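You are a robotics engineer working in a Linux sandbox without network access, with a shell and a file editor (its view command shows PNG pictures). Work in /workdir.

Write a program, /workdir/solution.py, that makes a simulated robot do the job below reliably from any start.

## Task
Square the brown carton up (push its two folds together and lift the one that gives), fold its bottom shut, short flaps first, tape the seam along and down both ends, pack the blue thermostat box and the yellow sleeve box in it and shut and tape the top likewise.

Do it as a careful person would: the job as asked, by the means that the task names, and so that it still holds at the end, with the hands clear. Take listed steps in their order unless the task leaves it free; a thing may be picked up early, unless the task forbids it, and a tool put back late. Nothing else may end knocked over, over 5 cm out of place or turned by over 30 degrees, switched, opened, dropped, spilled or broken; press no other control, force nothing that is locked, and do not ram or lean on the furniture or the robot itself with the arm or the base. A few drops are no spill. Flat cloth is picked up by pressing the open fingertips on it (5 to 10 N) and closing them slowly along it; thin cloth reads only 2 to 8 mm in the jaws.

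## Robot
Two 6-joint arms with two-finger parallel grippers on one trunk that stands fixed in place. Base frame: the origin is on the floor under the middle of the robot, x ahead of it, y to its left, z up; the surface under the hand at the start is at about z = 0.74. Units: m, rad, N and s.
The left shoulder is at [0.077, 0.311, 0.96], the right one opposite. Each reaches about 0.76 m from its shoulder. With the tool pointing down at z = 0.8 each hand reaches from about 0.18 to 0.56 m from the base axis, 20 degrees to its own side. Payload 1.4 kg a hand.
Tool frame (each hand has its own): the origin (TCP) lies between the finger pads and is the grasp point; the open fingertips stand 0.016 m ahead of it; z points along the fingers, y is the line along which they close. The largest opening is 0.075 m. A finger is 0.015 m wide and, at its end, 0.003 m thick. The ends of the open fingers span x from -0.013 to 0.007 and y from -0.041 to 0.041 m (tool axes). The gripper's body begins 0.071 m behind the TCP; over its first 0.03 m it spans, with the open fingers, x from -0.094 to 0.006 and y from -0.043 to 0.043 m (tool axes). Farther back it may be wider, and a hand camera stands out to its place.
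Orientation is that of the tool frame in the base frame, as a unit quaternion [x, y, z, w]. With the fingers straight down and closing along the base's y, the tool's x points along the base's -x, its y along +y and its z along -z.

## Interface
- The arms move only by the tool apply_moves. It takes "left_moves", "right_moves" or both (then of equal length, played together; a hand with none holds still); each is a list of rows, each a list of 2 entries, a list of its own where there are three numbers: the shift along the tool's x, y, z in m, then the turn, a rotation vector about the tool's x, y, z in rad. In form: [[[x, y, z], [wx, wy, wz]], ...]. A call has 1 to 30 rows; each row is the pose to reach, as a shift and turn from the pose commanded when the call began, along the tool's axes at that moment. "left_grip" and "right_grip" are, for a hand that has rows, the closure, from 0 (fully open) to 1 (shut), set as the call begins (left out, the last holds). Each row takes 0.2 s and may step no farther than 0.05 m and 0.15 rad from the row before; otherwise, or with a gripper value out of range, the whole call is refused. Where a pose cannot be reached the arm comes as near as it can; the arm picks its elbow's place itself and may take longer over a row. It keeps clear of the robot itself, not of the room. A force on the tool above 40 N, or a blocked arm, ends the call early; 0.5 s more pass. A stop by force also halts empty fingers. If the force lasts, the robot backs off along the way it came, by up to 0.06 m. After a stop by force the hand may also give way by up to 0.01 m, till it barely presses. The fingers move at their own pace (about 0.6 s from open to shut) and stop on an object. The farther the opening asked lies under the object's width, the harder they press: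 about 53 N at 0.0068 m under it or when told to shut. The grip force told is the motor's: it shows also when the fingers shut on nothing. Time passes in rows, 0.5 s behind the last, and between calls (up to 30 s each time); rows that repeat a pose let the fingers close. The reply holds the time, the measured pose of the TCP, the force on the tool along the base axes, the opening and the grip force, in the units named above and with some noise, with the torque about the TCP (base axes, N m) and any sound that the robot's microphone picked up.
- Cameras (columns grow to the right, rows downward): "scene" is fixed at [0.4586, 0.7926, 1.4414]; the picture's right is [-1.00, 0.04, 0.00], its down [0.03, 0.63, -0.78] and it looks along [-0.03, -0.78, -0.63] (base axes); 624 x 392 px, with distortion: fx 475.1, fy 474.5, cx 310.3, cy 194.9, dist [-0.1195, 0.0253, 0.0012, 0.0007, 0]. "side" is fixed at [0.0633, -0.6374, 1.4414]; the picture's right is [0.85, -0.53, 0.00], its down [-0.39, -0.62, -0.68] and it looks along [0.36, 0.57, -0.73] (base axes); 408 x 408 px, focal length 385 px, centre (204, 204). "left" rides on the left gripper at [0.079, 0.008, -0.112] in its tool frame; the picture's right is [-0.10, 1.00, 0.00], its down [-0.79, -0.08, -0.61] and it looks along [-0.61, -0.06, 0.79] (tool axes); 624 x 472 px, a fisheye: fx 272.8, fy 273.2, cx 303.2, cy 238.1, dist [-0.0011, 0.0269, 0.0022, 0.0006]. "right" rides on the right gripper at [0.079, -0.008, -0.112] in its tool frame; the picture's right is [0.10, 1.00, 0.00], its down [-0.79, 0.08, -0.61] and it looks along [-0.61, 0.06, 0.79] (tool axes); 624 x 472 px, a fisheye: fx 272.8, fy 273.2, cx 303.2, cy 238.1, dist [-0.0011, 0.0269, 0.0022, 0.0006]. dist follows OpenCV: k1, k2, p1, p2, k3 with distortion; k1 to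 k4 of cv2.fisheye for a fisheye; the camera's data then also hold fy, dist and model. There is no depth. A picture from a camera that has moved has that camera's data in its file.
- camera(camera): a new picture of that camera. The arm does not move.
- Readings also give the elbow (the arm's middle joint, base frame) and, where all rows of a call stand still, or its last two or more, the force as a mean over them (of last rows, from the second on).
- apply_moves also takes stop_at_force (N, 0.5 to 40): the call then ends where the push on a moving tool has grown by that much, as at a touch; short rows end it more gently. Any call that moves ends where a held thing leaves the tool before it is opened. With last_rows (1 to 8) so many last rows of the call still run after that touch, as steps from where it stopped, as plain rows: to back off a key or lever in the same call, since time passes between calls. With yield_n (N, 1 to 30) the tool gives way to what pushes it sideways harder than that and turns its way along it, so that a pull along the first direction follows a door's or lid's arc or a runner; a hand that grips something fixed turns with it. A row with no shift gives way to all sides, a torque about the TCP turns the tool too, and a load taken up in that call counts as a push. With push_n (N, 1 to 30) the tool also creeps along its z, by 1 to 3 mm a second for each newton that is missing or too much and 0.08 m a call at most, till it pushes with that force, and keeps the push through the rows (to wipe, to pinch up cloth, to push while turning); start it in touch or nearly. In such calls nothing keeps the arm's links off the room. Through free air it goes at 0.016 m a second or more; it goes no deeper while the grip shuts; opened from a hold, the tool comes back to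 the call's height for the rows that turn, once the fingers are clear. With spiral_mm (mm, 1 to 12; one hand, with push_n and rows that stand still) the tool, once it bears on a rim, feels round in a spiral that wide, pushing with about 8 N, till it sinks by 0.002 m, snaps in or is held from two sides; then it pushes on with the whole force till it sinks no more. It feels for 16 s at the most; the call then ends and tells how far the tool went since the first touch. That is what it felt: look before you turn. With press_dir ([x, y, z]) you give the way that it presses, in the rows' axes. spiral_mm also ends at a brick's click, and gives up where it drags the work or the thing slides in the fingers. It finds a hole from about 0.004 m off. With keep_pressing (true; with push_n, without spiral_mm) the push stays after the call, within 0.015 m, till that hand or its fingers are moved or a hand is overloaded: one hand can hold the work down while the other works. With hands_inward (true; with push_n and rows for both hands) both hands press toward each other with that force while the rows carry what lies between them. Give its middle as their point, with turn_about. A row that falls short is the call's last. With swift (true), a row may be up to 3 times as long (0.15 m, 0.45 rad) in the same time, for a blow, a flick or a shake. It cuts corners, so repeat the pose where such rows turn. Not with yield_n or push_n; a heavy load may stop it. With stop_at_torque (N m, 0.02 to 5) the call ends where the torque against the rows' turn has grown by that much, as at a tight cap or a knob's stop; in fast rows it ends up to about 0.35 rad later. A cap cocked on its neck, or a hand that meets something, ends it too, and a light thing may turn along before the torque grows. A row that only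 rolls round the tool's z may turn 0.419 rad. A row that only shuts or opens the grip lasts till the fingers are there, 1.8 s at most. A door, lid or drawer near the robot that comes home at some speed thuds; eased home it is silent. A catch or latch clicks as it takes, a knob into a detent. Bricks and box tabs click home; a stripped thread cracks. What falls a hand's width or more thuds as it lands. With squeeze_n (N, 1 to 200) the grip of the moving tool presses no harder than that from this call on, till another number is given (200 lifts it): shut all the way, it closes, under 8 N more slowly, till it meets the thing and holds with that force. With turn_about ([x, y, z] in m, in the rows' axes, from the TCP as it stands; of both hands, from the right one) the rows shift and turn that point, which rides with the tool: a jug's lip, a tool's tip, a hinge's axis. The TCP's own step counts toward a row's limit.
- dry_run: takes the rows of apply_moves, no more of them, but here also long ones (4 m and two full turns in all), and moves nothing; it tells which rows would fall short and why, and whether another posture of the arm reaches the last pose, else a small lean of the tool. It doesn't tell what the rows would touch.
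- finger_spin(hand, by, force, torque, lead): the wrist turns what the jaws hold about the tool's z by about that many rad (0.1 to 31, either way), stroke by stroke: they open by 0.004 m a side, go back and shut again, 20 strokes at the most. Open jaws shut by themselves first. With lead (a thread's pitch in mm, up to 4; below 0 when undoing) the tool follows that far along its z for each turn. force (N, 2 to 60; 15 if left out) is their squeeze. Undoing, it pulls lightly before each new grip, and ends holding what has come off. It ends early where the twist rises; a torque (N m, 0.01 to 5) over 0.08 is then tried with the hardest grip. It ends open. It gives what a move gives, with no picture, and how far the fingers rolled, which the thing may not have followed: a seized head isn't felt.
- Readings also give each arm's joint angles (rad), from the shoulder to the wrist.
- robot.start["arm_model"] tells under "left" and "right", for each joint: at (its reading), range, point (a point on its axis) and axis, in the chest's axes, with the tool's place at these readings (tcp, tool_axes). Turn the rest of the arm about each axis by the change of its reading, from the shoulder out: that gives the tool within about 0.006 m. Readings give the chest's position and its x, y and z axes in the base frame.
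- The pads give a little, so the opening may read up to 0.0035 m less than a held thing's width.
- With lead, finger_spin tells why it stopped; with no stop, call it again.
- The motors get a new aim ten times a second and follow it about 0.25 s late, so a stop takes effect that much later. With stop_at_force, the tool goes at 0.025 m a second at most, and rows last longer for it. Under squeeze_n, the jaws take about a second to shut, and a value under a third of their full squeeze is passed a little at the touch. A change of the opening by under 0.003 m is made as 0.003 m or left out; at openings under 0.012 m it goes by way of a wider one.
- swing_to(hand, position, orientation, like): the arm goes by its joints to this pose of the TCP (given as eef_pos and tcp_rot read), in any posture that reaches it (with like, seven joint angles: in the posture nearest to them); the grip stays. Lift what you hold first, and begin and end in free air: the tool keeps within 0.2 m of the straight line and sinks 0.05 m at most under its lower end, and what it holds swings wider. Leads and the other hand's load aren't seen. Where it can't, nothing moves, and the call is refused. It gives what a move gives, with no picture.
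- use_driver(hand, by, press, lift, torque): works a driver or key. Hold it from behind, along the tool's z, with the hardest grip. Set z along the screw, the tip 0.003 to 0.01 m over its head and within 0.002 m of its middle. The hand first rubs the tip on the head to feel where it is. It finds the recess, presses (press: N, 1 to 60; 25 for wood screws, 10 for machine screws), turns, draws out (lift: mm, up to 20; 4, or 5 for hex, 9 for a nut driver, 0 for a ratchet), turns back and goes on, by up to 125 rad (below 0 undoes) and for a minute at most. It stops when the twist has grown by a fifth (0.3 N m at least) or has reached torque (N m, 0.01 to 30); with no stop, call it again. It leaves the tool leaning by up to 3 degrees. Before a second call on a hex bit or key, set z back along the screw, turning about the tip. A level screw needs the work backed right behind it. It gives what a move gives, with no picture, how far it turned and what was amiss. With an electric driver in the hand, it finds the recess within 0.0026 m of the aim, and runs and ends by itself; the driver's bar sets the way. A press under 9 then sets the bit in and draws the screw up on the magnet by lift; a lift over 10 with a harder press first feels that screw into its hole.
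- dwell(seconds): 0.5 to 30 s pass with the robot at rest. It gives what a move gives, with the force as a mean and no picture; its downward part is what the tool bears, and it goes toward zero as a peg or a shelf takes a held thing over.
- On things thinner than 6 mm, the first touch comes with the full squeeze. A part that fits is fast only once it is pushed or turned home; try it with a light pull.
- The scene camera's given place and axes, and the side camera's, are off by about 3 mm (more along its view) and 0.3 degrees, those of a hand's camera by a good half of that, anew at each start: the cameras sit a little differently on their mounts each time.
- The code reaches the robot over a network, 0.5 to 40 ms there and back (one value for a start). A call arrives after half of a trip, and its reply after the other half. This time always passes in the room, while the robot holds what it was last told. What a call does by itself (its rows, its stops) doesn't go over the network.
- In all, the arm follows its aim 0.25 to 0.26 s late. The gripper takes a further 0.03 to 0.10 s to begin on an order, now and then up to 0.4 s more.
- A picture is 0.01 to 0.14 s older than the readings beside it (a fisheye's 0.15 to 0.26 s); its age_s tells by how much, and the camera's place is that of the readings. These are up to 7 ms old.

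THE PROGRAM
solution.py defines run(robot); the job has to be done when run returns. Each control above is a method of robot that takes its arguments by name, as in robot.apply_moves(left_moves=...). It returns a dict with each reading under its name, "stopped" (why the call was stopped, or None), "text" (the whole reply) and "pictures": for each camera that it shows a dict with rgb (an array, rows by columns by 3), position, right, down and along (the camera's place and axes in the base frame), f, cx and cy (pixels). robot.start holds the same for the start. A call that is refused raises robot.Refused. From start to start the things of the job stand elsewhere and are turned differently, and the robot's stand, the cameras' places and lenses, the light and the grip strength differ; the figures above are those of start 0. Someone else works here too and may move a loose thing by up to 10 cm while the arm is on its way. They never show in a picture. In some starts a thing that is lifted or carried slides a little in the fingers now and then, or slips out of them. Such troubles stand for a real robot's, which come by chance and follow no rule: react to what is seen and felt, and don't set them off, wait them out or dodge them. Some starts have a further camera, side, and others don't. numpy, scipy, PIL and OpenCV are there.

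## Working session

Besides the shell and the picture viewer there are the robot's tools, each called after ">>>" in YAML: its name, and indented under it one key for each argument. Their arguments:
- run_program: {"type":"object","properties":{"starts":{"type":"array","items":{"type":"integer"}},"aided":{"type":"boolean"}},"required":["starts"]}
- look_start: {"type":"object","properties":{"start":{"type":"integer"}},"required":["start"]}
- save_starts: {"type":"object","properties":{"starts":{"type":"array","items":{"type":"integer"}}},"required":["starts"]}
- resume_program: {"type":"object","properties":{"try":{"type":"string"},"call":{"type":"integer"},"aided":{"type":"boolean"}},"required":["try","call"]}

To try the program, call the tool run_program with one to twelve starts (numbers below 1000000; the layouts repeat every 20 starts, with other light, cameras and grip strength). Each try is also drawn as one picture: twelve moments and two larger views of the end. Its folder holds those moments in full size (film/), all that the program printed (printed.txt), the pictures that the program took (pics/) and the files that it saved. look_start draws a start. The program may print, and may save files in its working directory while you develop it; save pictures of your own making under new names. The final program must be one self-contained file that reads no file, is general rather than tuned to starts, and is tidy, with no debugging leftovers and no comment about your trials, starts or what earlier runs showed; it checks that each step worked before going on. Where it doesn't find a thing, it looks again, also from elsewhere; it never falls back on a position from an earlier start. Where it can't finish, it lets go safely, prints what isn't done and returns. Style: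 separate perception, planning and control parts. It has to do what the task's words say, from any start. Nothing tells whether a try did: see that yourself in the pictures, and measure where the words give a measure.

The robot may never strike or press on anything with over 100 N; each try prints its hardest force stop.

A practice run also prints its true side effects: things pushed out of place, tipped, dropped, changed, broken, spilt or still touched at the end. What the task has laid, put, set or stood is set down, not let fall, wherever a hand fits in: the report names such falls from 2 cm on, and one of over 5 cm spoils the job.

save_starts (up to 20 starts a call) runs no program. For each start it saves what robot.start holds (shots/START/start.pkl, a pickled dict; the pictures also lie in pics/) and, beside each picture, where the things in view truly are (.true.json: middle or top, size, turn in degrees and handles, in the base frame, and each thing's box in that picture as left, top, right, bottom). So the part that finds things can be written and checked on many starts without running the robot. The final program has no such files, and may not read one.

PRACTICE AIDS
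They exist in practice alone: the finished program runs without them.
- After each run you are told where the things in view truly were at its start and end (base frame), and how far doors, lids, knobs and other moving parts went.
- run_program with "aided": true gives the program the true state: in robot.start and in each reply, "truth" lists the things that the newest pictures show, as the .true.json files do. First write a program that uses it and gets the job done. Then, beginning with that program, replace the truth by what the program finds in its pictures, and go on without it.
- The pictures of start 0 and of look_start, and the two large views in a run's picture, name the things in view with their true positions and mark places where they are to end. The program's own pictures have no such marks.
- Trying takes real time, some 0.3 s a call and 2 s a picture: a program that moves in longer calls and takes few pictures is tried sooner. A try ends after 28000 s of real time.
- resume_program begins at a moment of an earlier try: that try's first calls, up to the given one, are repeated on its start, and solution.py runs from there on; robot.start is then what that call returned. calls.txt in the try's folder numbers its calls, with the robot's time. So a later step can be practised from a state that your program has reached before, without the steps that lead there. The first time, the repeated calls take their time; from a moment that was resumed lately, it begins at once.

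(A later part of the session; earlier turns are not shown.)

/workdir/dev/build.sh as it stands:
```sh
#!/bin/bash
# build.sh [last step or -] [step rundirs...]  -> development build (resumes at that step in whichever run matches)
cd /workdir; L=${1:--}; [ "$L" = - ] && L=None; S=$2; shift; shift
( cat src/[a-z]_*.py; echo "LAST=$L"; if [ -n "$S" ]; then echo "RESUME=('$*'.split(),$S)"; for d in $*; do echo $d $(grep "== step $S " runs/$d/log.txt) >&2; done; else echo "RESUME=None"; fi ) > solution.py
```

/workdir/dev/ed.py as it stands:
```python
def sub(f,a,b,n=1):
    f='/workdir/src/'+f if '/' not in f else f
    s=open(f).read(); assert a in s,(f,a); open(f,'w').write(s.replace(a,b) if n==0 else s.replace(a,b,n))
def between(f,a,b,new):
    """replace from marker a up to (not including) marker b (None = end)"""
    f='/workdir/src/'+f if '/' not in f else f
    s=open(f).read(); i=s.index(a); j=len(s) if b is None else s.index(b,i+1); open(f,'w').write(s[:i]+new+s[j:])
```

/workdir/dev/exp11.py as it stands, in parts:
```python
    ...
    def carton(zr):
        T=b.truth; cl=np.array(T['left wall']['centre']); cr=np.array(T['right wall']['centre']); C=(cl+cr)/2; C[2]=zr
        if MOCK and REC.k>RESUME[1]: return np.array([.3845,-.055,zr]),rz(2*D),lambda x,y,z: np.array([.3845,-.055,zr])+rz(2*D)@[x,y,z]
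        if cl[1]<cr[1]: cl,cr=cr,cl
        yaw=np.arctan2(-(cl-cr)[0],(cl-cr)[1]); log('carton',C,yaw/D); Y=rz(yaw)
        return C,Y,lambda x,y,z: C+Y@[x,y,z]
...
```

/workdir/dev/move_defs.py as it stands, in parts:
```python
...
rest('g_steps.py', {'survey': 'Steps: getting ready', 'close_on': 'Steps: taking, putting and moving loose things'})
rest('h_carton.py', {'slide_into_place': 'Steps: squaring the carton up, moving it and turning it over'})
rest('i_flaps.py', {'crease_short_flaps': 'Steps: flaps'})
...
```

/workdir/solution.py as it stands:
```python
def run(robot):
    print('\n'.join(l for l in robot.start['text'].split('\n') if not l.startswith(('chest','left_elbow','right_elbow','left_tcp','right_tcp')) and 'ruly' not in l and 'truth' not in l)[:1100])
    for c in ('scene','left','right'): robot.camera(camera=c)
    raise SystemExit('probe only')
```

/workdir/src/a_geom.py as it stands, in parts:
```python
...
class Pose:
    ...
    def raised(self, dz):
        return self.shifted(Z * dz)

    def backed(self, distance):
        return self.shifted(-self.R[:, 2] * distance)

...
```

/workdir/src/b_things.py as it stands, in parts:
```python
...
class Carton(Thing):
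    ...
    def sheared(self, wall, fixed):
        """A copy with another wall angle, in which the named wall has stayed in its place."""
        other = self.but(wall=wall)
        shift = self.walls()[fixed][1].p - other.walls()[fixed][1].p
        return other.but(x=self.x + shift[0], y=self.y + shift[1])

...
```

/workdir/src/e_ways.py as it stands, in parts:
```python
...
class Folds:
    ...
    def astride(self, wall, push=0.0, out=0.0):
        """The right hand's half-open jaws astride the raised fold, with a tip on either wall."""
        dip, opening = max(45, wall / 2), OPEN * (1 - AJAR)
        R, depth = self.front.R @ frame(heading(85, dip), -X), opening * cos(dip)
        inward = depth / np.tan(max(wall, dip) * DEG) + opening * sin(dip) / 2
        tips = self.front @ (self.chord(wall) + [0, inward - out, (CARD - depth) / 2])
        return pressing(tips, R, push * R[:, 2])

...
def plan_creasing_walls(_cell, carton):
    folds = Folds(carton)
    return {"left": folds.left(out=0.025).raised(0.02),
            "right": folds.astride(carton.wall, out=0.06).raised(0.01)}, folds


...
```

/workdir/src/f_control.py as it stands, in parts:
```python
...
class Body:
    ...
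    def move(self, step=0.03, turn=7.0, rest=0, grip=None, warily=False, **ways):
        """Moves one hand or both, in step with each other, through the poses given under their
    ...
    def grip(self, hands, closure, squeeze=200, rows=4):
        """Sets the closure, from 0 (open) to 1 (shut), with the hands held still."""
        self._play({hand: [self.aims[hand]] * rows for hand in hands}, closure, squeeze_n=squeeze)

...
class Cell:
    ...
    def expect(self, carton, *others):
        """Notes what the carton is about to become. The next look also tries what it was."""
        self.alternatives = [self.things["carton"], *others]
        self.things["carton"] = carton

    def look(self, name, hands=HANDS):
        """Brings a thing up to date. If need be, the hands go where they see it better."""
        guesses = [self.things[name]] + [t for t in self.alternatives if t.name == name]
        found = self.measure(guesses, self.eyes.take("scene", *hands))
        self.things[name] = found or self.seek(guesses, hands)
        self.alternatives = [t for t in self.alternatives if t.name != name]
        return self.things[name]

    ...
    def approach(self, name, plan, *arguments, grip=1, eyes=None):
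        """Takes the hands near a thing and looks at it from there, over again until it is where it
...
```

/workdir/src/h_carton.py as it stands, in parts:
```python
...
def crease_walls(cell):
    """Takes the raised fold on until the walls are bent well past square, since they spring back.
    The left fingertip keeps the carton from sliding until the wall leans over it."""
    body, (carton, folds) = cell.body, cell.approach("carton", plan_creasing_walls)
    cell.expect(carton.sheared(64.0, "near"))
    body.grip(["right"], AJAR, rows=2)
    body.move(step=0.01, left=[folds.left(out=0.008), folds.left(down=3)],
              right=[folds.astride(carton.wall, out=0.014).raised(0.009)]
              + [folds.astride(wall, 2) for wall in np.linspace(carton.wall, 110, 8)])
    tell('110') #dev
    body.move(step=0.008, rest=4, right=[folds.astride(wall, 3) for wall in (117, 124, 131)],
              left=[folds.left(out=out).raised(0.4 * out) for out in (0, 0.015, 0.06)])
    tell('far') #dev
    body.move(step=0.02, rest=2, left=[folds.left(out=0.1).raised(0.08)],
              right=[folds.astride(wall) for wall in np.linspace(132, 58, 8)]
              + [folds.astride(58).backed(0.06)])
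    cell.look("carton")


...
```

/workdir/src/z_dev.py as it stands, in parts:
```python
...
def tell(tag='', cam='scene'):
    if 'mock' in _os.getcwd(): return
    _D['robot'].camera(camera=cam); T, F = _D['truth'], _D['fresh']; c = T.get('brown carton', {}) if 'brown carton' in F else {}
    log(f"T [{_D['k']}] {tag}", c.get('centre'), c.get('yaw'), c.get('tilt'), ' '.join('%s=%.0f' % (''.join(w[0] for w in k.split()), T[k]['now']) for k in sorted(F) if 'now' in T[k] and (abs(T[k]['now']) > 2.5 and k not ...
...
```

```bash
cd /workdir && python3 - <<'EOF'
import cv2,glob,numpy as np
rows=[]
for d in ('098_start3019','099_start3017'):
    F=sorted(glob.glob(f'runs/{d}/pics/*.png'))[-3:]; print(F)
    rows.append(np.hstack([cv2.resize(cv2.imread(f),(520,390)) for f in F]))
cv2.imwrite('v/a.png',np.vstack(rows))
EOF
sed -n '/^class Body/,/^class Cell/p' src/f_control.py; grep -n -A14 "^def pressing" src/*.py | cut -d- -f3-
```

```text
['runs/098_start3019/pics/128_scene.png', 'runs/098_start3019/pics/129_left.png', 'runs/098_start3019/pics/130_right.png']
['runs/099_start3017/pics/226_scene.png', 'runs/099_start3017/pics/227_left.png', 'runs/099_start3017/pics/228_right.png']
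class Body:
    """Both arms. Poses that go in and out are true ones; 'aims' are what the robot is told, which
    allow for the arms' errors and for how far their soft joints yield to loads."""

    def __init__(self, robot):
        self.robot, self.arms = robot, dict(IDEAL)
        self._read(robot.start)
        self.aims = dict(self.readings)
        self.closure = {hand: 1 - self.opening[hand] / OPEN for hand in HANDS}
        self.carried, self.loads = ({hand: [] for hand in HANDS} for _ in range(2))
        self.adrift, self.heard = set(), ""

    def _read(self, reply):
        self.readings = {hand: Pose(reply[hand + "_eef_pos"],
                                    Rotation.from_quat(reply[hand + "_tcp_rot"]).as_matrix())
                         for hand in HANDS}
        self.q = {hand: np.delete(reply[hand + "_joint angles"], 2) for hand in HANDS}
        self.opening = {hand: reply[hand + "_gripper_width"] for hand in HANDS}

    def pose(self, hand):
        return self.arms[hand].tool(self.q[hand])

    def lag(self, hand):
        """Distance and angle by which a hand is held back from its aim."""
        return self.aims[hand].apart(self.readings[hand])

    def spheres(self, hand):
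        return self.arms[hand].spheres(self.q[hand], hand_spheres(self.opening[hand]))

    def aim(self, hand, pose):
        arm = self.arms[hand]
        q = arm.reach(pose)
        weights = [(weight * Z, pose @ point) for weight, point in self.carried[hand]]
        q = (q + arm.torques(q, pose.loads) * (1 / MOTOR_STIFFNESS + arm.give)
             + arm.torques(q, weights) * (1 / CARRYING_STIFFNESS + arm.give))
        return IDEAL[hand].tool(np.clip(q, JOINT_LOW + 0.005, JOINT_HIGH - 0.005))

    def move(self, step=0.03, turn=7.0, rest=0, grip=None, warily=False, **ways):
        """Moves one hand or both, in step with each other, through the poses given under their
        names; each row is at most 'step' and 'turn' long. 'rest' rows let the arms settle."""
        self.loads.update({hand: way[-1].loads for hand, way in ways.items()})
        ways = {hand: [self.aim(hand, pose) for pose in way] for hand, way in ways.items()}
        options = {"stop_at_force": 25} if warily else {}
        for _ in range(4):
            ways = self._play(self._rows(ways, step, turn, rest), grip, **options)
            if not any(ways.values()):
                return
        raise Stopped("a move stops again and again")

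    def _rows(self, ways, step, turn, rest):
        rows, last = {hand: [] for hand in ways}, {hand: self.aims[hand] for hand in ways}
        for k in range(max(map(len, ways.values()))):
            goals = {hand: way[min(k, len(way) - 1)] for hand, way in ways.items()}
            lengths = np.array([last[hand].apart(goals[hand]) for hand in ways]) / [step, turn]
            shares = np.linspace(0, 1, int(lengths.max()) + 2)[1:]
            for hand in ways:
                rows[hand] += [last[hand].toward(goals[hand], share) for share in shares]
            last = goals
        return {hand: rows[hand] + [last[hand]] * rest for hand in ways}

    def grip(self, hands, closure, squeeze=200, rows=4):
        """Sets the closure, from 0 (open) to 1 (shut), with the hands held still."""
        self._play({hand: [self.aims[hand]] * rows for hand in hands}, closure, squeeze_n=squeeze)

    def relax(self, hand):
        """Stops a hand from straining against what it holds."""
        self.move(rest=1, **{hand: [self.pose(hand)]})

    def _play(self, rows, closure, **options):
        """Returns the rows that are left after a stop that does no harm."""
        for first in range(0, len(next(iter(rows.values()))), 30):
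            order = dict(options)
            for hand, poses in rows.items():
                steps = [self.aims[hand].inv() @ pose for pose in poses[first:first + 30]]
                order[hand + "_moves"] = [[s.p.tolist(), to_rotvec(s.R).tolist()] for s in steps]
                if closure is not None:
                    order[hand + "_grip"] = self.closure[hand] = float(closure)
            try:
                reply = self.robot.apply_moves(**order)
            except self.robot.Refused as refusal:
                raise Trouble(f"a move was refused: {refusal}") from refusal
            self._read(reply)
            self.heard += "".join(line for line in reply["text"].splitlines() if "heard" in line)
            self.aims.update({hand: poses[:first + 30][-1] for hand, poses in rows.items()})
            log_move(self, rows, reply) #dev
            if reply["stopped"] or "out of reach" in reply["text"]:
                self.aims.update({hand: self.readings[hand] for hand in rows})
                self.adrift.update(rows)
                return self._after_stop(reply, {hand: rows[hand][first:] for hand in rows})
        return {}

    def _after_stop(self, reply, rows):
        """It does no harm if a row falls just short, or if something that merely touched open
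        jaws leaves them."""
        brushed = re.search(r"row (\d+) \((\w+) hand\): the held", reply["stopped"] or "")
        short = re.search(r"row (\d+).*short by ([\d.]+) m and ([\d.]+) rad", reply["text"])
        if brushed and self.closure[brushed[2]] < 1:
            return {hand: poses[int(brushed[1]) - 1:] for hand, poses in rows.items()}
        if short and not reply["stopped"] and float(short[2]) < 0.012 and float(short[3]) < 0.15:
            done = int(short[1])
            if all(poses[done - 1].near(poses[-1], 0.001, 0.1) for poses in rows.values()):
                return {}
            return {hand: poses[done:] for hand, poses in rows.items()}
        raise Stopped(f"a move stopped: {reply['stopped'] or 'out of reach'}")

    def follow(self, hand, knots, grip=None, rest=3):
        """Runs through a joint-space route in free air."""
        count = int(np.abs(np.diff(knots, axis=0)).max(axis=1).sum() / 0.1) + 2
        way = [self.arms[hand].tool(q) for q in sample_routes(knots[None], count)[0][1:]]
        self.move(step=0.045, turn=8.3, rest=rest, grip=grip, **{hand: way})
        if hand in self.adrift and not self.carried[hand]:
            self.aims[hand] = self.readings[hand]
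            self.adrift.discard(hand)


UNKNOWN = Block(Pose([0.55, -0.2, TABLE]), [0.8, 1.4, 0.12])
RESTS = {hand: Pose([0.27, 0.47 * SIDE[hand], 1.0], rz(35 * SIDE[hand]) @ DOWN) for hand in HANDS}


class Cell:
src/e_ways.py:24:def pressing(point, R, force):
    return Press(tip_at(point, R), force, point)


def hover(pose, height=0.035):
    """The pose from which a grasp is reached, and by which it is left."""
    return pose.backed(0.035).raised(height)


def grasp_ease(rooms, hand, pose):
    return ease(rooms, {hand: [pose, hover(pose, 0.01)]})


def plan_taking(cell, thing, hand, plan, *arguments):
    """plan(cell, thing, hand, *arguments) gives a grasp, as the tool's pose in the thing's frame,
```

View /workdir/v/a.png

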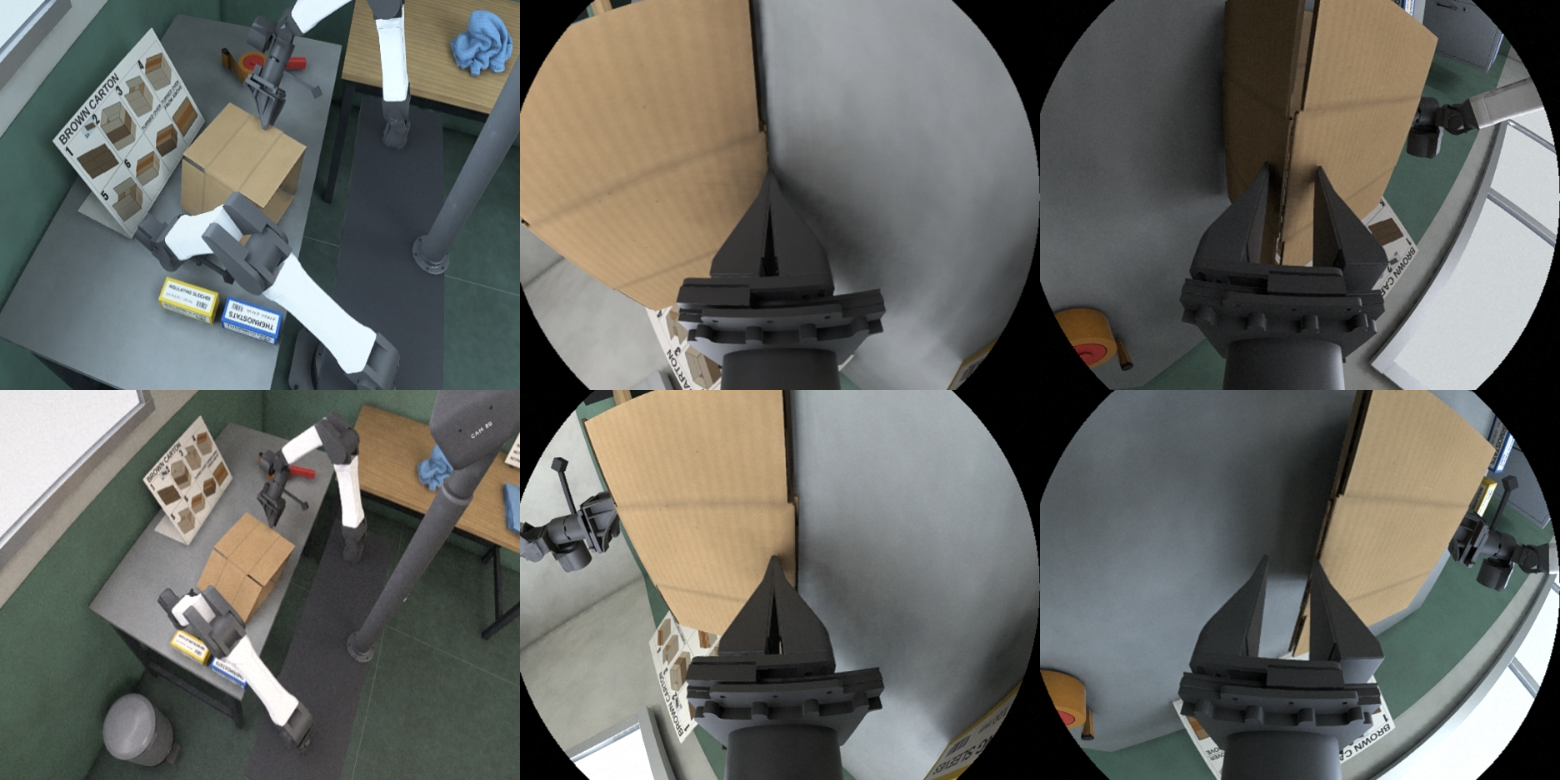

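```bash
cd /workdir && python3 - <<'EOF'
import cv2,glob,numpy as np
def g(d,n):
    f=glob.glob(f'runs/096_start{d}/pics/{n:03d}_*.png')[0]; im=cv2.imread(f); im=cv2.resize(im[20:360,110:510],(390,330)); cv2.putText(im,f'{d} {f.split("/")[-1]}',(3,16),0,.55,(0,0,255),2); return im
R=[[(3017,212),(3019,120),(3014,119),(3017,229)],[(3017,211),(3019,119),(3014,118),(3017,228)],[(3017,157),(3017,158),(3017,173),(3017,174)],[(3017,50),(3017,58),(3017,67),(3017,85)]]
cv2.imwrite('v/a.png',np.vstack([np.hstack([g(*x) for x in r]) for r in R]))
EOF
```

```text
(no output)
```

View /workdir/v/a.png

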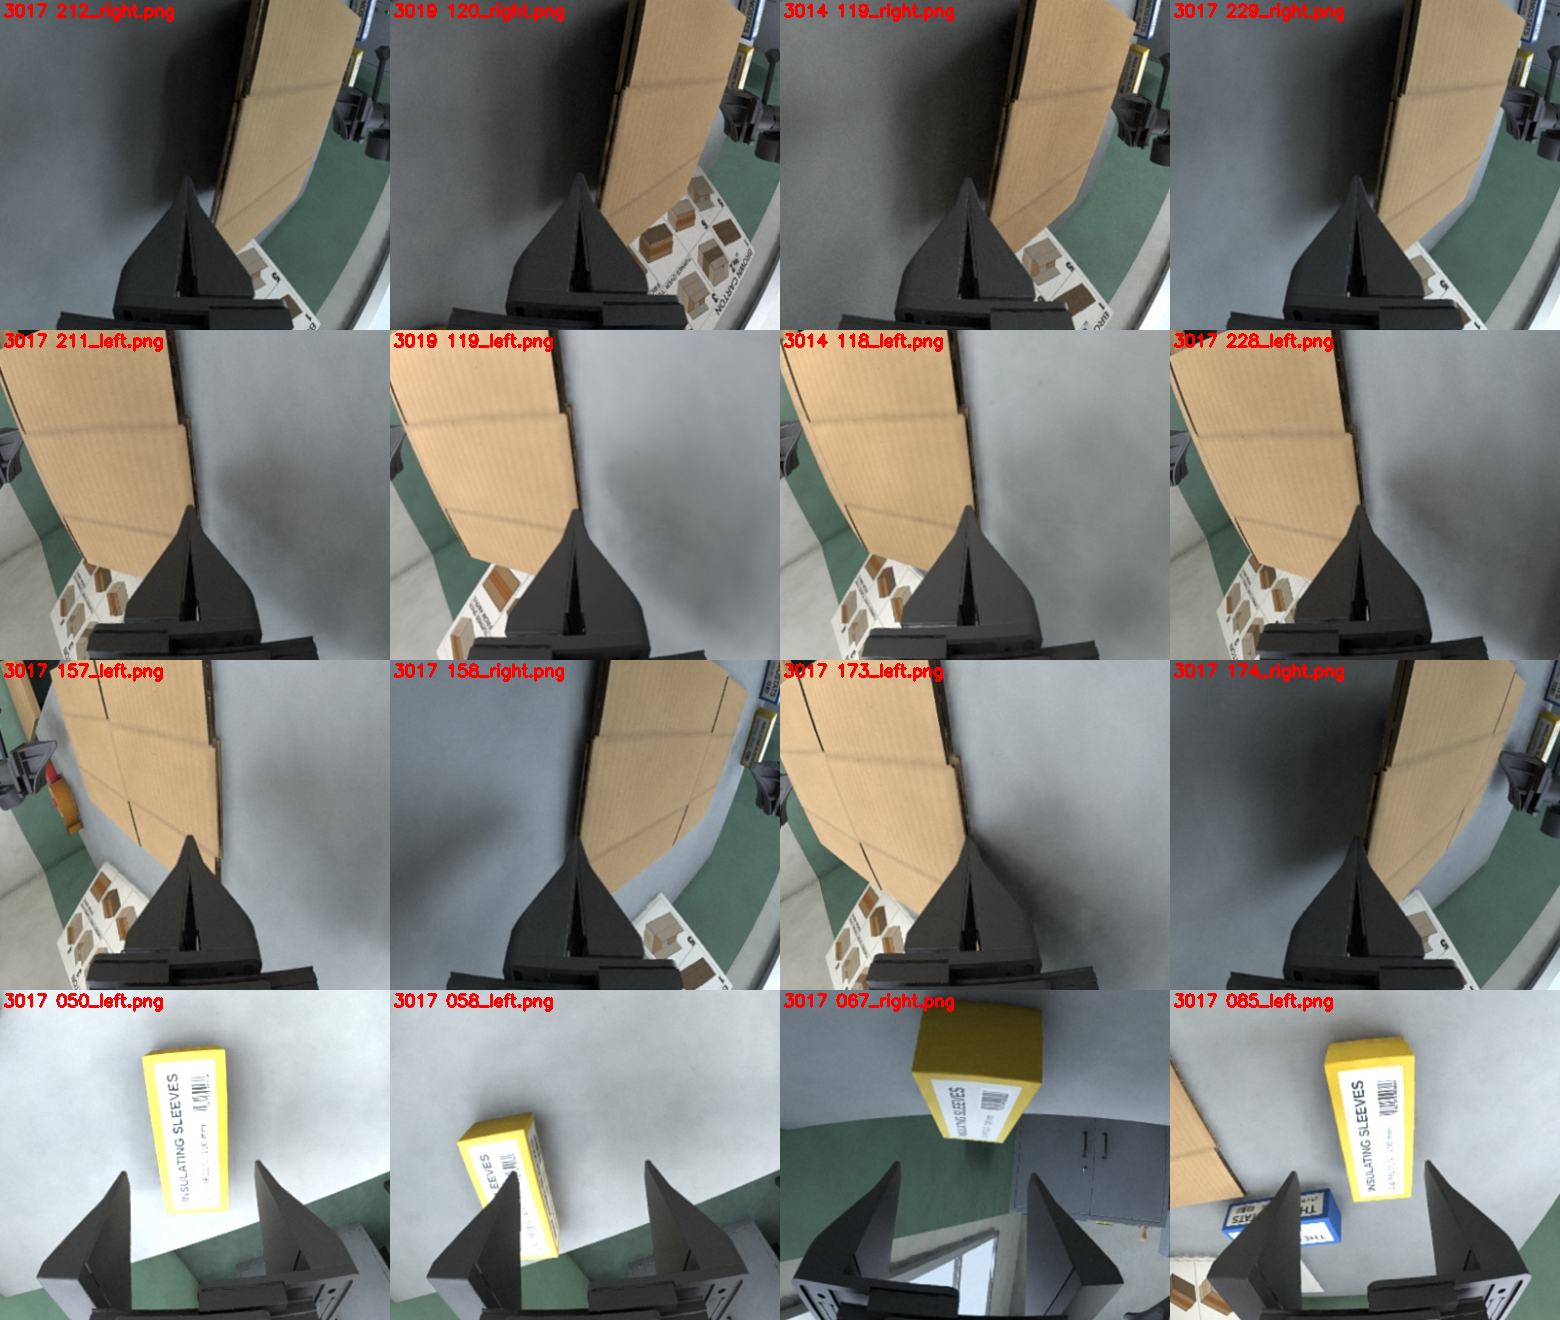

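```bash
cd /workdir && python3 - <<'EOF'
exec(open('dev/ed.py').read())
sub('h_carton.py','''    body.move(step=0.01, left=[folds.left(out=0.008), folds.left(down=3)],
              right=[folds.astride(carton.wall, out=0.014).raised(0.009)]
              + [folds.astride(wall, 2) for wall in np.linspace(carton.wall, 110, 8)])
''','''    way_in = [folds.astride(carton.wall, out=out).raised(up)
              for out, up in ((0.05, 0.02), (0.014, 0.007))]
    body.move(step=0.01,
              left=[folds.left(out=0.02).raised(0.012), folds.left(out=0.008), folds.left(down=3)],
              right=way_in + [folds.astride(wall, 2) for wall in np.linspace(carton.wall, 110, 8)])
''')
sub('e_ways.py','folds.astride(carton.wall, out=0.06).raised(0.01)}','folds.astride(carton.wall, out=0.06).raised(0.02)}')
EOF
cat > src/x_exp.py <<'EOF'


def crease_walls(cell):
    body, (carton, folds) = cell.body, cell.approach("carton", plan_creasing_walls)
    cell.expect(carton.sheared(64.0, "near"))
    body.grip(["right"], AJAR, rows=2)
    way_in = [folds.astride(carton.wall, out=out).raised(up) for out, up in ((0.05, 0.02), (0.014, 0.007))]
    body.move(step=0.01, left=[folds.left(out=0.02).raised(0.012), folds.left(out=0.008), folds.left(down=3)], right=way_in + [folds.astride(carton.wall, 2)])
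    tell('in')
    for wall in np.linspace(carton.wall, 110, 12)[1:]:
        body.move(step=0.01, left=[folds.left(down=3)], right=[folds.astride(wall, 2)]); tell(f'{wall:.0f}')
    body.move(step=0.008, rest=4, right=[folds.astride(wall, 3) for wall in (117, 124, 131)],
              left=[folds.left(out=out).raised(0.4 * out) for out in (0, 0.015, 0.06)])
    body.move(step=0.02, rest=2, left=[folds.left(out=0.1).raised(0.08)],
              right=[folds.astride(wall) for wall in np.linspace(132, 58, 8)]
              + [folds.astride(58).backed(0.06)])
    cell.look("carton")
EOF
dev/build.sh 6 5 097_start3019 097_start3017 097_start3023
```

```text
097_start3019 == step 5 square_up at call 89 t=141 real=113
097_start3017 == step 5 square_up at call 105 t=182 real=146
097_start3023 == step 5 square_up at call 159 t=213 real=171
```

>>> resume_program:
  try: "097_start3019"
  call: 89
  aided: true

```text
start 3019: the program ran to its end; ended at 209 s after 64 calls; force stops 0; side effects: none; picture: runs/100_start3019/film.png
truly, at the start (base frame, m): brown carton middle [0.4, -0.152, 0.742], turned -87.0 degrees; blue thermostat box middle [0.406, 0.105, 0.76], turned -89.0 degrees; brown carton inside top [0.356, -0.154, 0.818], turned -87.0 degrees; yellow sleeve box middle [0.52, 0.207, 0.76], turned -124.0 degrees; brown carton front bottom flap middle [0.312, -0.157, 0.742], turned to 0.0 degrees (shut 90.0, open 0.0); brown carton left bottom flap middle [0.314, -0.127, 0.748], turned to 0.0 degrees (shut 90.0, open 0.0); brown carton left wall middle [0.399, -0.122, 0.748], turned to 2.0 degrees (shut 90.0, open 0.0); brown carton back bottom flap middle [0.32, -0.306, 0.751], turned to 0.0 degrees (shut 90.0, open 0.0); brown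 carton back wall middle [0.408, -0.302, 0.751], turned to 178.0 degrees (shut 90.0, open 0.0); brown carton front top flap middle [0.489, -0.147, 0.742], turned to 0.0 degrees (shut 90.0, open 0.0); brown carton left top flap middle [0.484, -0.118, 0.748], turned to 0.0 degrees (shut 90.0, open 0.0); brown carton back top flap middle [0.497, -0.297, 0.751], turned to 0.0 degrees (shut 90.0, open 0.0); red tape gun middle [0.515, -0.572, 0.769], turned 17.0 degrees; leaflet middle [0.773, -0.123, 0.873], turned -98.0 degrees
truly, at the end (base frame, m): brown carton middle [0.449, -0.097, 0.742], turned -109.0 degrees; blue thermostat box middle [0.335, 0.203, 0.76], turned 0.0 degrees; brown carton inside top [0.407, -0.083, 0.818], turned -109.0 degrees; yellow sleeve box middle [0.493, 0.204, 0.76], turned 180.0 degrees; brown carton right wall middle [0.406, -0.225, 0.812], turned to 67.6 degrees (shut 90.0, open 0.0); brown carton left wall middle [0.475, -0.023, 0.814], turned to 67.6 degrees (shut 90.0, open 0.0); brown carton right bottom flap middle [0.325, -0.197, 0.812], turned to 0.0 degrees (shut 90.0, open 0.0); brown carton right top flap middle [0.486, -0.252, 0.812], turned to 0.0 degrees (shut 90.0, open 0.0); brown carton left bottom flap middle [0.394, 0.004, 0.814], turned to 0.0 degrees (shut 90.0, open 0.0); brown carton back wall middle [0.431, -0.151, 0.884], turned to 112.4 degrees (shut 90.0, open 0.0); brown carton left top flap middle [0.555, -0.051, 0.814], turned to 0.0 degrees (shut 90.0, open 0.0); brown carton back bottom flap middle [0.347, -0.122, 0.884], turned to 0.0 degrees (shut 90.0, open 0.0); brown carton back top flap middle [0.515, -0.18, 0.884], turned to 0.0 degrees (shut 90.0, open 0.0); brown carton front bottom flap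 middle [0.365, -0.068, 0.742], turned to 0.9 degrees (shut 90.0, open 0.0); brown carton front top flap middle [0.533, -0.126, 0.742], turned to 0.2 degrees (shut 90.0, open 0.0); red tape gun middle [0.515, -0.572, 0.769], turned 17.0 degrees
truly, parts that move: brown carton front bottom flap turns from 90 (shut) to 0 (open) degrees: 0 at the start, 0 to 0.9 on the way, 0.9 at the end; brown carton left bottom flap turns from 90 (shut) to 0 (open) degrees: 0 at the start, 0 to 0 on the way, 0 at the end; brown carton left wall turns from 90 (shut) to 0 (open) degrees: 2 at the start, 2 to 133.9 on the way, 67.6 at the end; brown carton back bottom flap turns from 90 (shut) to 0 (open) degrees: 0 at the start, 0 to 0 on the way, 0 at the end; brown carton back wall turns from 90 (shut) to 0 (open) degrees: 178 at the start, 46.1 to 178 on the way, 112.4 at the end; brown carton front top flap turns from 90 (shut) to 0 (open) degrees: 0 at the start, 0 to 0.2 on the way, 0.2 at the end; brown carton left top flap turns from 90 (shut) to 0 (open) degrees: 0 at the start, 0 to 0 on the way, 0 at the end; brown carton back top flap turns from 90 (shut) to 0 (open) degrees: 0 at the start, 0 to 0 on the way, 0 at the end
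```

```bash
cd /workdir && tail -36 runs/100_start3019/log.txt | cut -c1-200; echo; grep -h -B1 "^T .* 110 " runs/09[24]*/log.txt | grep -v '^--' | sed 's/.* r \[/r [/' | cut -c1-110 | paste - - | head -24
```

```text
 [111] t=178 l [0.476 0.046 0.768] e[-2.  0. -1.] 0.2d F[ 2. -1. -2.] w0.000 r [ 0.367 -0.36   0.866] e[ 1.  3. -1.] 0.8d F[ 1.  1. -1.] w0.000
# [114] fit3 carton q=0.94 sc43/43 le70/78 ri76/79 x=0.426 y=-0.157 yaw=-17 wall=30 sd2.0  n[0 3 0] f[-1  3 -1] l[0 2 0] r[-1  2  0] | lw=30
 [115] t=180 l [0.483 0.044 0.775] e[-1.  0.  3.] 0.3d F[-8.  1.  2.] w0.000
 [116] t=181 r [ 0.364 -0.356  0.841] e[-1.  1.  0.] 0.5d F[-1.  0.  0.] w0.000
# [119] fit4 carton q=0.95 sc42/42 le69/75 ri86/91 x=0.426 y=-0.157 yaw=-17 wall=30 sd2.0  n[-1  3  0] f[-1  3 -1] l[-1  3  0] r[-2  3  0] | lw=30
 [120] t=183 r [ 0.364 -0.356  0.841] e[-1.  1.  0.] 0.5d F[-1.  0.  1.] w0.030
 [121] t=185 l [0.474 0.026 0.749] e[-0.  0.  9.] 1.4d F[7. 4. 5.] w0.000 r [ 0.38  -0.301  0.817] e[-1. -3. -3.] 1.4d F[ -6. -11.   6.] w0.031
T [122] in [0.448, -0.089, 0.742] -106.0 0 lw=27 rw=27
 [123] t=186 l [0.474 0.026 0.749] e[-0.  0.  9.] 1.4d F[6. 4. 6.] w0.000 r [ 0.383 -0.293  0.833] e[-1. -5. -3.] 1.5d F[ -4. -11.   3.] w0.031
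T [124] 37 [0.448, -0.089, 0.742] -106.0 0 lw=34 rw=34
 [125] t=187 l [0.474 0.026 0.748] e[-0.  1.  9.] 1.2d F[5. 7. 6.] w0.000 r [ 0.387 -0.279  0.848] e[-1. -3. -2.] 1.1d F[ -4. -12.   8.] w0.031
T [126] 45 [0.448, -0.088, 0.742] -106.0 0 lw=42 rw=42
 [127] t=188 l [0.475 0.027 0.748] e[-0.  1.  9.] 1.2d F[5. 7. 6.] w0.000 r [ 0.391 -0.269  0.86 ] e[-1. -1. -3.] 1.2d F[ -0. -11.   6.] w0.032
T [128] 52 [0.448, -0.088, 0.742] -106.0 0 lw=48 rw=48
 [129] t=190 l [0.475 0.027 0.748] e[0. 1. 9.] 1.2d F[5. 6. 6.] w0.000 r [ 0.393 -0.261  0.868] e[-1. -5. -6.] 1.9d F[ -3. -10.   1.] w0.033
T [130] 59 [0.449, -0.088, 0.742] -106.0 0 lw=52 rw=52
 [131] t=191 l [0.475 0.028 0.748] e[1. 2. 9.] 1.2d F[6. 9. 6.] w0.000 r [ 0.395 -0.252  0.876] e[-2. -9. -6.] 2.7d F[  0. -12.   4.] w0.034
T [132] 66 [0.449, -0.086, 0.743] -106.0 1 lw=55 rw=55
 [133] t=192 l [0.477 0.03  0.748] e[3. 5. 9.] 1.1d F[ 4. 11.  7.] w0.000 r [ 0.4   -0.238  0.884] e[-2. -9. -5.] 3.0d F[ -6. -14.   5.] w0.035
T [134] 74 [0.451, -0.083, 0.744] -106.0 1 lw=60 rw=60
 [135] t=193 l [0.477 0.03  0.748] e[3. 5. 9.] 1.1d F[ 4. 12.  7.] w0.000 r [ 0.405 -0.221  0.889] e[-1. -7. -3.] 2.0d F[ -2. -12.   8.] w0.035
T [136] 81 [0.457, -0.085, 0.743] -108.0 1 lw=72 rw=72
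 [137] t=195 l [0.478 0.032 0.748] e[4. 7. 9.] 1.4d F[3. 3. 1.] w0.000 r [ 0.411 -0.209  0.897] e[ -1. -11.   2.] 1.8d F[-0.  0.  0.] w0.029
   TEXT ['stopped in row 1 (right hand): the held thing left the tool; the commanded pose is now the measured one']
 [138] t=196 l [0.476 0.03  0.747] e[3. 4. 8.] 1.1d F[ 2. 12. 11.] w0.000 r [ 0.414 -0.199  0.898] e[ 2. -0.  4.] 1.1d F[-5. -2.  4.] w0.029
T [139] 88 [0.458, -0.086, 0.743] -109.0 0 lw=85 rw=85
 [140] t=197 l [0.476 0.03  0.747] e[3. 4. 8.] 1.1d F[ 3. 12. 10.] w0.000 r [ 0.42  -0.18   0.899] e[3. 2. 5.] 1.3d F[-4. -2.  3.] w0.029
T [141] 95 [0.458, -0.086, 0.743] -109.0 1 lw=93 rw=93
 [142] t=198 l [0.476 0.03  0.747] e[2. 4. 8.] 1.1d F[ 4. 11. 10.] w0.000 r [ 0.427 -0.163  0.898] e[4. 2. 6.] 1.9d F[-3. -1.  4.] w0.028
T [143] 103 [0.458, -0.086, 0.743] -109.0 1 lw=101 rw=101
 [144] t=199 l [0.476 0.03  0.747] e[2. 4. 8.] 1.0d F[ 3. 12. 12.] w0.000 r [ 0.432 -0.144  0.894] e[4. 4. 6.] 2.1d F[-5. -1.  3.] w0.028
T [145] 110 [0.458, -0.087, 0.743] -109.0 1 lw=109 rw=109
 [146] t=203 r [ 0.442 -0.102  0.865] e[1. 3. 2.] 0.8d F[-2. -1.  2.] w0.031 l [0.494 0.077 0.771] e[ 1. -1. -5.] 1.5d F[-7. -0. -0.] w0.000
 [147] t=208 l [0.504 0.114 0.827] e[-1. -2. -4.] 0.6d F[-5.  0.  0.] w0.000 r [ 0.379 -0.297  0.915] e[ 1.  1. -1.] 0.7d F[ 1. -0. -3.] w0.031
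# [150] fit5 carton q=0.91 sc47/49 le75/86 ri85/92 x=0.440 y=-0.123 yaw=-19 wall=68 sd1.8  n[1 1 0] f[0 0 0] l[0 1 0] r[0 1 0] | lw=68
== step 6 stand_bottom_up at call 150 t=208 real=167

r [ 0.416 -0.146  0.892] e[1. 0. 4.] 1.7d F[-5. -3.  1.] w0.029	T [133] 110 [0.439, -0.087, 0.743] -106.0 1 lw=109 rw=109
r [ 0.441 -0.135  0.893] e[1. 3. 5.] 1.7d F[-5. -1.  2.] w0.030	T [110] 110 [0.466, -0.078, 0.743] -107.0 1 lw=110 rw=110
r [ 0.393 -0.138  0.892] e[1. 2. 4.] 1.4d F[-5. -1.  2.] w0.029	T [109] 110 [0.417, -0.078, 0.743] -106.0 1 lw=109 rw=109
r [ 0.416 -0.145  0.892] e[-0.  3.  3.] 1.5d F[-6. -1.  3.] w0.030	T [146] 110 [0.441, -0.089, 0.743] -108.0 1 lw=110 rw=110
r [ 0.433 -0.16   0.893] e[1. 4. 5.] 2.2d F[-4. -0.  3.] w0.031	T [107] 110 [0.456, -0.102, 0.743] -107.0 1 lw=109 rw=109
r [ 0.435 -0.133  0.894] e[0. 4. 7.] 2.0d F[-5. -1.  2.] w0.029	T [107] 110 [0.461, -0.072, 0.743] -108.0 1 lw=109 rw=109
r [ 0.424 -0.138  0.893] e[0. 3. 5.] 1.9d F[-4. -1.  2.] w0.030	T [119] 110 [0.447, -0.082, 0.743] -106.0 1 lw=109 rw=109
r [ 0.439 -0.14   0.894] e[2. 4. 5.] 2.1d F[-5. -1.  3.] w0.030	T [134] 110 [0.461, -0.079, 0.743] -106.0 1 lw=109 rw=109
r [ 0.411 -0.162  0.891] e[-0.  3.  3.] 1.5d F[-0. -1.  3.] w0.030	T [110] 110 [0.419, -0.105, 0.743] -92.0 1 lw=110 rw=110
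r [ 0.424 -0.167  0.891] e[1. 1. 3.] 1.2d F[-5. -3.  1.] w0.031	T [106] 110 [0.45, -0.108, 0.743] -107.0 1 lw=110 rw=110
r [ 0.436 -0.141  0.894] e[1. 3. 6.] 1.7d F[-5. -2.  2.] w0.030	T [123] 110 [0.461, -0.083, 0.743] -106.0 1 lw=110 rw=110
r [ 0.434 -0.148  0.89 ] e[0. 3. 2.] 1.3d F[-6. -1.  2.] w0.030	T [106] 110 [0.461, -0.091, 0.743] -107.0 1 lw=109 rw=109
r [ 0.39  -0.142  0.893] e[0. 2. 4.] 1.0d F[-5. -1.  2.] w0.030	T [105] 110 [0.415, -0.084, 0.743] -106.0 1 lw=109 rw=109
r [ 0.419 -0.131  0.893] e[2. 2. 5.] 1.7d F[-2. -1.  3.] w0.030	T [117] 110 [0.436, -0.071, 0.743] -100.0 1 lw=110 rw=110
r [ 0.433 -0.178  0.893] e[1. 3. 5.] 1.7d F[-5.  0.  3.] w0.030	T [131] 110 [0.455, -0.121, 0.743] -106.0 1 lw=110 rw=110
r [ 0.435 -0.148  0.895] e[3. 4. 6.] 2.5d F[ 0. -0.  4.] w0.029	T [106] 110 [0.46, -0.087, 0.743] -106.0 1 lw=109 rw=109
r [ 0.427 -0.142  0.892] e[2. 2. 4.] 1.6d F[ 1. -1.  4.] w0.028	T [106] 110 [0.451, -0.086, 0.743] -106.0 1 lw=109 rw=109
r [ 0.441 -0.148  0.893] e[2. 3. 4.] 1.4d F[ 5. -1.  4.] w0.030	T [135] 110 [0.464, -0.093, 0.743] -106.0 1 lw=110 rw=110
r [ 0.412 -0.169  0.89 ] e[-0.  1.  2.] 1.0d F[ 7. -2.  2.] w0.030	T [107] 110 [0.421, -0.108, 0.743] -92.0 1 lw=109 rw=109
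r [ 0.43  -0.141  0.892] e[2. 2. 4.] 1.3d F[-5. -1.  3.] w0.031	T [107] 110 [0.452, -0.085, 0.743] -107.0 1 lw=110 rw=110
r [ 0.35  -0.175  0.891] e[-0.  2.  2.] 1.3d F[ 1. -1.  0.] w0.029	T [106] 110 [0.354, -0.115, 0.743] -90.0 1 lw=110 rw=110
r [ 0.434 -0.145  0.893] e[2. 2. 5.] 1.8d F[-1. -1.  3.] w0.029	T [135] 110 [0.454, -0.085, 0.743] -106.0 1 lw=109 rw=109
r [ 0.391 -0.142  0.892] e[1. 2. 4.] 1.4d F[-4. -1.  2.] w0.030	T [116] 110 [0.416, -0.085, 0.743] -107.0 1 lw=110 rw=110
r [ 0.432 -0.135  0.893] e[-1.  2.  5.] 1.9d F[-4. -2.  1.] w0.031	T [150] 110 [0.458, -0.074, 0.743] -106.0 1 lw=109 rw=109
```

```bash
cd /workdir && sed -i 's/body.grip(\["right"\], AJAR, rows=2)/body.grip(["right"], AJAR, 14, rows=2)/' src/x_exp.py && dev/build.sh 6 5 097_start3019 097_start3017 097_start3023 2>/dev/null
```

```text
(no output)
```

>>> resume_program:
  try: "097_start3019"
  call: 89
  aided: true

```text
start 3019: the program ran to its end; ended at 205 s after 62 calls; force stops 0; side effects: none; picture: runs/101_start3019/film.png
truly, at the start (base frame, m): brown carton middle [0.4, -0.152, 0.742], turned -87.0 degrees; blue thermostat box middle [0.406, 0.105, 0.76], turned -89.0 degrees; brown carton inside top [0.356, -0.154, 0.818], turned -87.0 degrees; yellow sleeve box middle [0.52, 0.207, 0.76], turned -124.0 degrees; brown carton front bottom flap middle [0.312, -0.157, 0.742], turned to 0.0 degrees (shut 90.0, open 0.0); brown carton left bottom flap middle [0.314, -0.127, 0.748], turned to 0.0 degrees (shut 90.0, open 0.0); brown carton left wall middle [0.399, -0.122, 0.748], turned to 2.0 degrees (shut 90.0, open 0.0); brown carton back bottom flap middle [0.32, -0.306, 0.751], turned to 0.0 degrees (shut 90.0, open 0.0); brown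 carton back wall middle [0.408, -0.302, 0.751], turned to 178.0 degrees (shut 90.0, open 0.0); brown carton front top flap middle [0.489, -0.147, 0.742], turned to 0.0 degrees (shut 90.0, open 0.0); brown carton left top flap middle [0.484, -0.118, 0.748], turned to 0.0 degrees (shut 90.0, open 0.0); brown carton back top flap middle [0.497, -0.297, 0.751], turned to 0.0 degrees (shut 90.0, open 0.0); red tape gun middle [0.515, -0.572, 0.769], turned 17.0 degrees; leaflet middle [0.773, -0.123, 0.873], turned -98.0 degrees
truly, at the end (base frame, m): brown carton middle [0.448, -0.092, 0.742], turned -107.0 degrees; blue thermostat box middle [0.335, 0.203, 0.76], turned 0.0 degrees; brown carton inside top [0.406, -0.079, 0.818], turned -107.0 degrees; yellow sleeve box middle [0.493, 0.204, 0.76], turned 180.0 degrees; brown carton right wall middle [0.409, -0.223, 0.811], turned to 65.9 degrees (shut 90.0, open 0.0); brown carton left wall middle [0.47, -0.019, 0.813], turned to 65.9 degrees (shut 90.0, open 0.0); brown carton right bottom flap middle [0.328, -0.199, 0.811], turned to 0.0 degrees (shut 90.0, open 0.0); brown carton left bottom flap middle [0.389, 0.005, 0.813], turned to 0.0 degrees (shut 90.0, open 0.0); brown carton back wall middle [0.431, -0.15, 0.882], turned to 114.1 degrees (shut 90.0, open 0.0); brown carton right top flap middle [0.491, -0.248, 0.811], turned to 0.0 degrees (shut 90.0, open 0.0); brown carton left top flap middle [0.551, -0.043, 0.813], turned to 0.0 degrees (shut 90.0, open 0.0); brown carton back bottom flap middle [0.346, -0.125, 0.882], turned to 0.0 degrees (shut 90.0, open 0.0); brown carton back top flap middle [0.516, -0.176, 0.882], turned to 0.0 degrees (shut 90.0, open 0.0); brown carton front bottom flap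 middle [0.363, -0.066, 0.742], turned to 0.8 degrees (shut 90.0, open 0.0); brown carton front top flap middle [0.533, -0.117, 0.742], turned to 0.0 degrees (shut 90.0, open 0.0); red tape gun middle [0.515, -0.572, 0.769], turned 17.0 degrees
truly, parts that move: brown carton front bottom flap turns from 90 (shut) to 0 (open) degrees: 0 at the start, 0 to 0.8 on the way, 0.8 at the end; brown carton left bottom flap turns from 90 (shut) to 0 (open) degrees: 0 at the start, 0 to 0 on the way, 0 at the end; brown carton left wall turns from 90 (shut) to 0 (open) degrees: 2 at the start, 2 to 133 on the way, 65.9 at the end; brown carton back bottom flap turns from 90 (shut) to 0 (open) degrees: 0 at the start, 0 to 0 on the way, 0 at the end; brown carton back wall turns from 90 (shut) to 0 (open) degrees: 178 at the start, 47 to 178 on the way, 114.1 at the end; brown carton front top flap turns from 90 (shut) to 0 (open) degrees: 0 at the start, 0 to 0 on the way, 0 at the end; brown carton left top flap turns from 90 (shut) to 0 (open) degrees: 0 at the start, 0 to 0 on the way, 0 at the end; brown carton back top flap turns from 90 (shut) to 0 (open) degrees: 0 at the start, 0 to 0 on the way, 0 at the end
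```

```bash
cd /workdir && tail -30 runs/101_start3019/log.txt | cut -c1-170
```

```text
 [119] t=180 l [0.471 0.029 0.748] e[0. 0. 8.] 1.3d F[-6.  5.  6.] w0.000 r [ 0.386 -0.295  0.821] e[0. 2. 1.] 0.7d F[-1. -0.  0.] w0.037
T [120] in [0.445, -0.085, 0.742] -105.0 0 lw=29 rw=29
 [121] t=181 l [0.471 0.029 0.748] e[1. 0. 8.] 1.3d F[-4.  5.  6.] w0.000 r [ 0.389 -0.286  0.836] e[0. 1. 1.] 1.0d F[-1. -5. -1.] w0.033
T [122] 37 [0.445, -0.085, 0.742] -105.0 0 lw=36 rw=36
 [123] t=182 l [0.471 0.029 0.748] e[1. 0. 8.] 1.2d F[-3.  6.  6.] w0.000 r [ 0.392 -0.274  0.85 ] e[-0.  1.  0.] 0.9d F[-0. -7.  3.] w0.033
T [124] 45 [0.445, -0.085, 0.742] -105.0 0 lw=43 rw=43
 [125] t=183 l [0.471 0.029 0.748] e[1. 0. 8.] 1.2d F[-4.  6.  8.] w0.000 r [ 0.393 -0.268  0.861] e[-1. -2. -2.] 0.6d F[ 0. -9. -0.] w0.033
T [126] 52 [0.445, -0.085, 0.744] -105.0 1 lw=45 rw=45
 [127] t=184 l [0.472 0.031 0.748] e[2. 2. 9.] 1.2d F[-2.  8.  7.] w0.000 r [ 0.395 -0.257  0.869] e[-1. -3. -4.] 1.2d F[-1. -6.  0.] w0.035
T [128] 59 [0.445, -0.083, 0.744] -105.0 1 lw=50 rw=50
 [129] t=186 l [0.472 0.031 0.748] e[2. 2. 9.] 1.2d F[-3.  8.  7.] w0.000 r [ 0.399 -0.243  0.877] e[-2. -2. -5.] 1.8d F[-4. -6.  2.] w0.039
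T [130] 66 [0.445, -0.083, 0.743] -105.0 1 lw=58 rw=58
 [131] t=188 l [0.472 0.031 0.748] e[2. 2. 9.] 1.2d F[-2.  7.  7.] w0.000 r [ 0.404 -0.231  0.884] e[ 0. -4. -4.] 1.7d F[-2. -6.  3.] w0.041
T [132] 74 [0.449, -0.084, 0.743] -105.0 1 lw=65 rw=65
 [133] t=189 l [0.472 0.031 0.748] e[2. 2. 9.] 1.2d F[-2.  8.  8.] w0.000 r [ 0.408 -0.215  0.89 ] e[-1. -3. -2.] 1.1d F[ 2. -7.  2.] w0.042
T [134] 81 [0.452, -0.085, 0.743] -106.0 1 lw=74 rw=74
 [135] t=191 l [0.472 0.031 0.748] e[2. 2. 9.] 1.2d F[-2.  7.  6.] w0.000 r [ 0.415 -0.195  0.897] e[1. 1. 3.] 0.9d F[-1. -3.  3.] w0.035
T [136] 88 [0.452, -0.086, 0.743] -107.0 1 lw=86 rw=86
 [137] t=192 l [0.473 0.032 0.749] e[ 3.  3. 10.] 1.3d F[0. 1. 0.] w0.000 r [ 0.42  -0.177  0.9  ] e[2. 2. 5.] 2.1d F[-1. -1.  1.] w0.029
   TEXT ['stopped in row 2 (right hand): the held thing left the tool; the commanded pose is now the measured one']
 [138] t=193 l [0.472 0.031 0.748] e[2. 2. 8.] 1.4d F[ 1.  8. 10.] w0.000 r [ 0.421 -0.177  0.899] e[2. 2. 4.] 1.4d F[-4. -0.  3.] w0.029
T [139] 95 [0.452, -0.086, 0.743] -107.0 1 lw=95 rw=95
 [140] t=194 l [0.472 0.031 0.748] e[2. 2. 8.] 1.4d F[2. 7. 9.] w0.000 r [ 0.425 -0.162  0.898] e[ 2. -0.  5.] 1.6d F[-6. -1.  2.] w0.029
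T [141] 103 [0.452, -0.086, 0.743] -107.0 1 lw=102 rw=102
 [142] t=195 l [0.472 0.031 0.748] e[2. 2. 8.] 1.4d F[2. 6. 8.] w0.000 r [ 0.43  -0.142  0.893] e[3. 4. 5.] 1.6d F[ 7. -2.  3.] w0.029
T [143] 110 [0.452, -0.086, 0.743] -107.0 1 lw=110 rw=110
 [144] t=199 r [ 0.442 -0.099  0.866] e[2. 2. 4.] 1.2d F[-5. -2.  2.] w0.029 l [0.487 0.081 0.772] e[-2. -1. -5.] 1.0d F[-3.  0. -3.] w0.000
 [145] t=204 l [0.499 0.12  0.828] e[-1. -0. -4.] 0.6d F[ 3. -0. -2.] w0.000 r [ 0.383 -0.297  0.915] e[ 0. -0. -1.] 0.6d F[ 0.  1. -2.] w0.029
# [148] fit5 carton q=0.91 sc46/46 le84/94 ri80/90 x=0.440 y=-0.120 yaw=-17 wall=66 sd1.8  n[1 2 0] f[1 1 0] l[1 2 0] r[1 1 0] | lw=66
== step 6 stand_bottom_up at call 148 t=204 real=81
```

```bash
cd /workdir && rm src/x_exp.py && python3 - <<'EOF'
exec(open('dev/ed.py').read())
sub('h_carton.py','''    The left fingertip keeps the carton from sliding until the wall leans over it."""''','''    The left fingertip keeps the carton from sliding until the wall leans over it. The right jaws
    give way as the fold widens between them."""''')
sub('h_carton.py','body.grip(["right"], AJAR, rows=2)','body.grip(["right"], AJAR, squeeze=14, rows=3)')
EOF
dev/build.sh -; cat dev/sm
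```

```text
#!/bin/bash
# sm RUNNUMBER [regex] : retries and stops of all its starts, with their step
for d in /workdir/runs/$1_start*; do echo "${d##*_}:"; awk -v re="${2:-!!|stopped|out of reach|thud}" '/^== step /{s=$3} /^ \[[0-9]+\]/{c=$1} $0 ~ re {print " s" s, c, $0}' $d/log.txt | sed -E 's/ +/ /g; s/; the commanded.*//' | cut -c1-${W:-130} | head -${N:-12}; done
```

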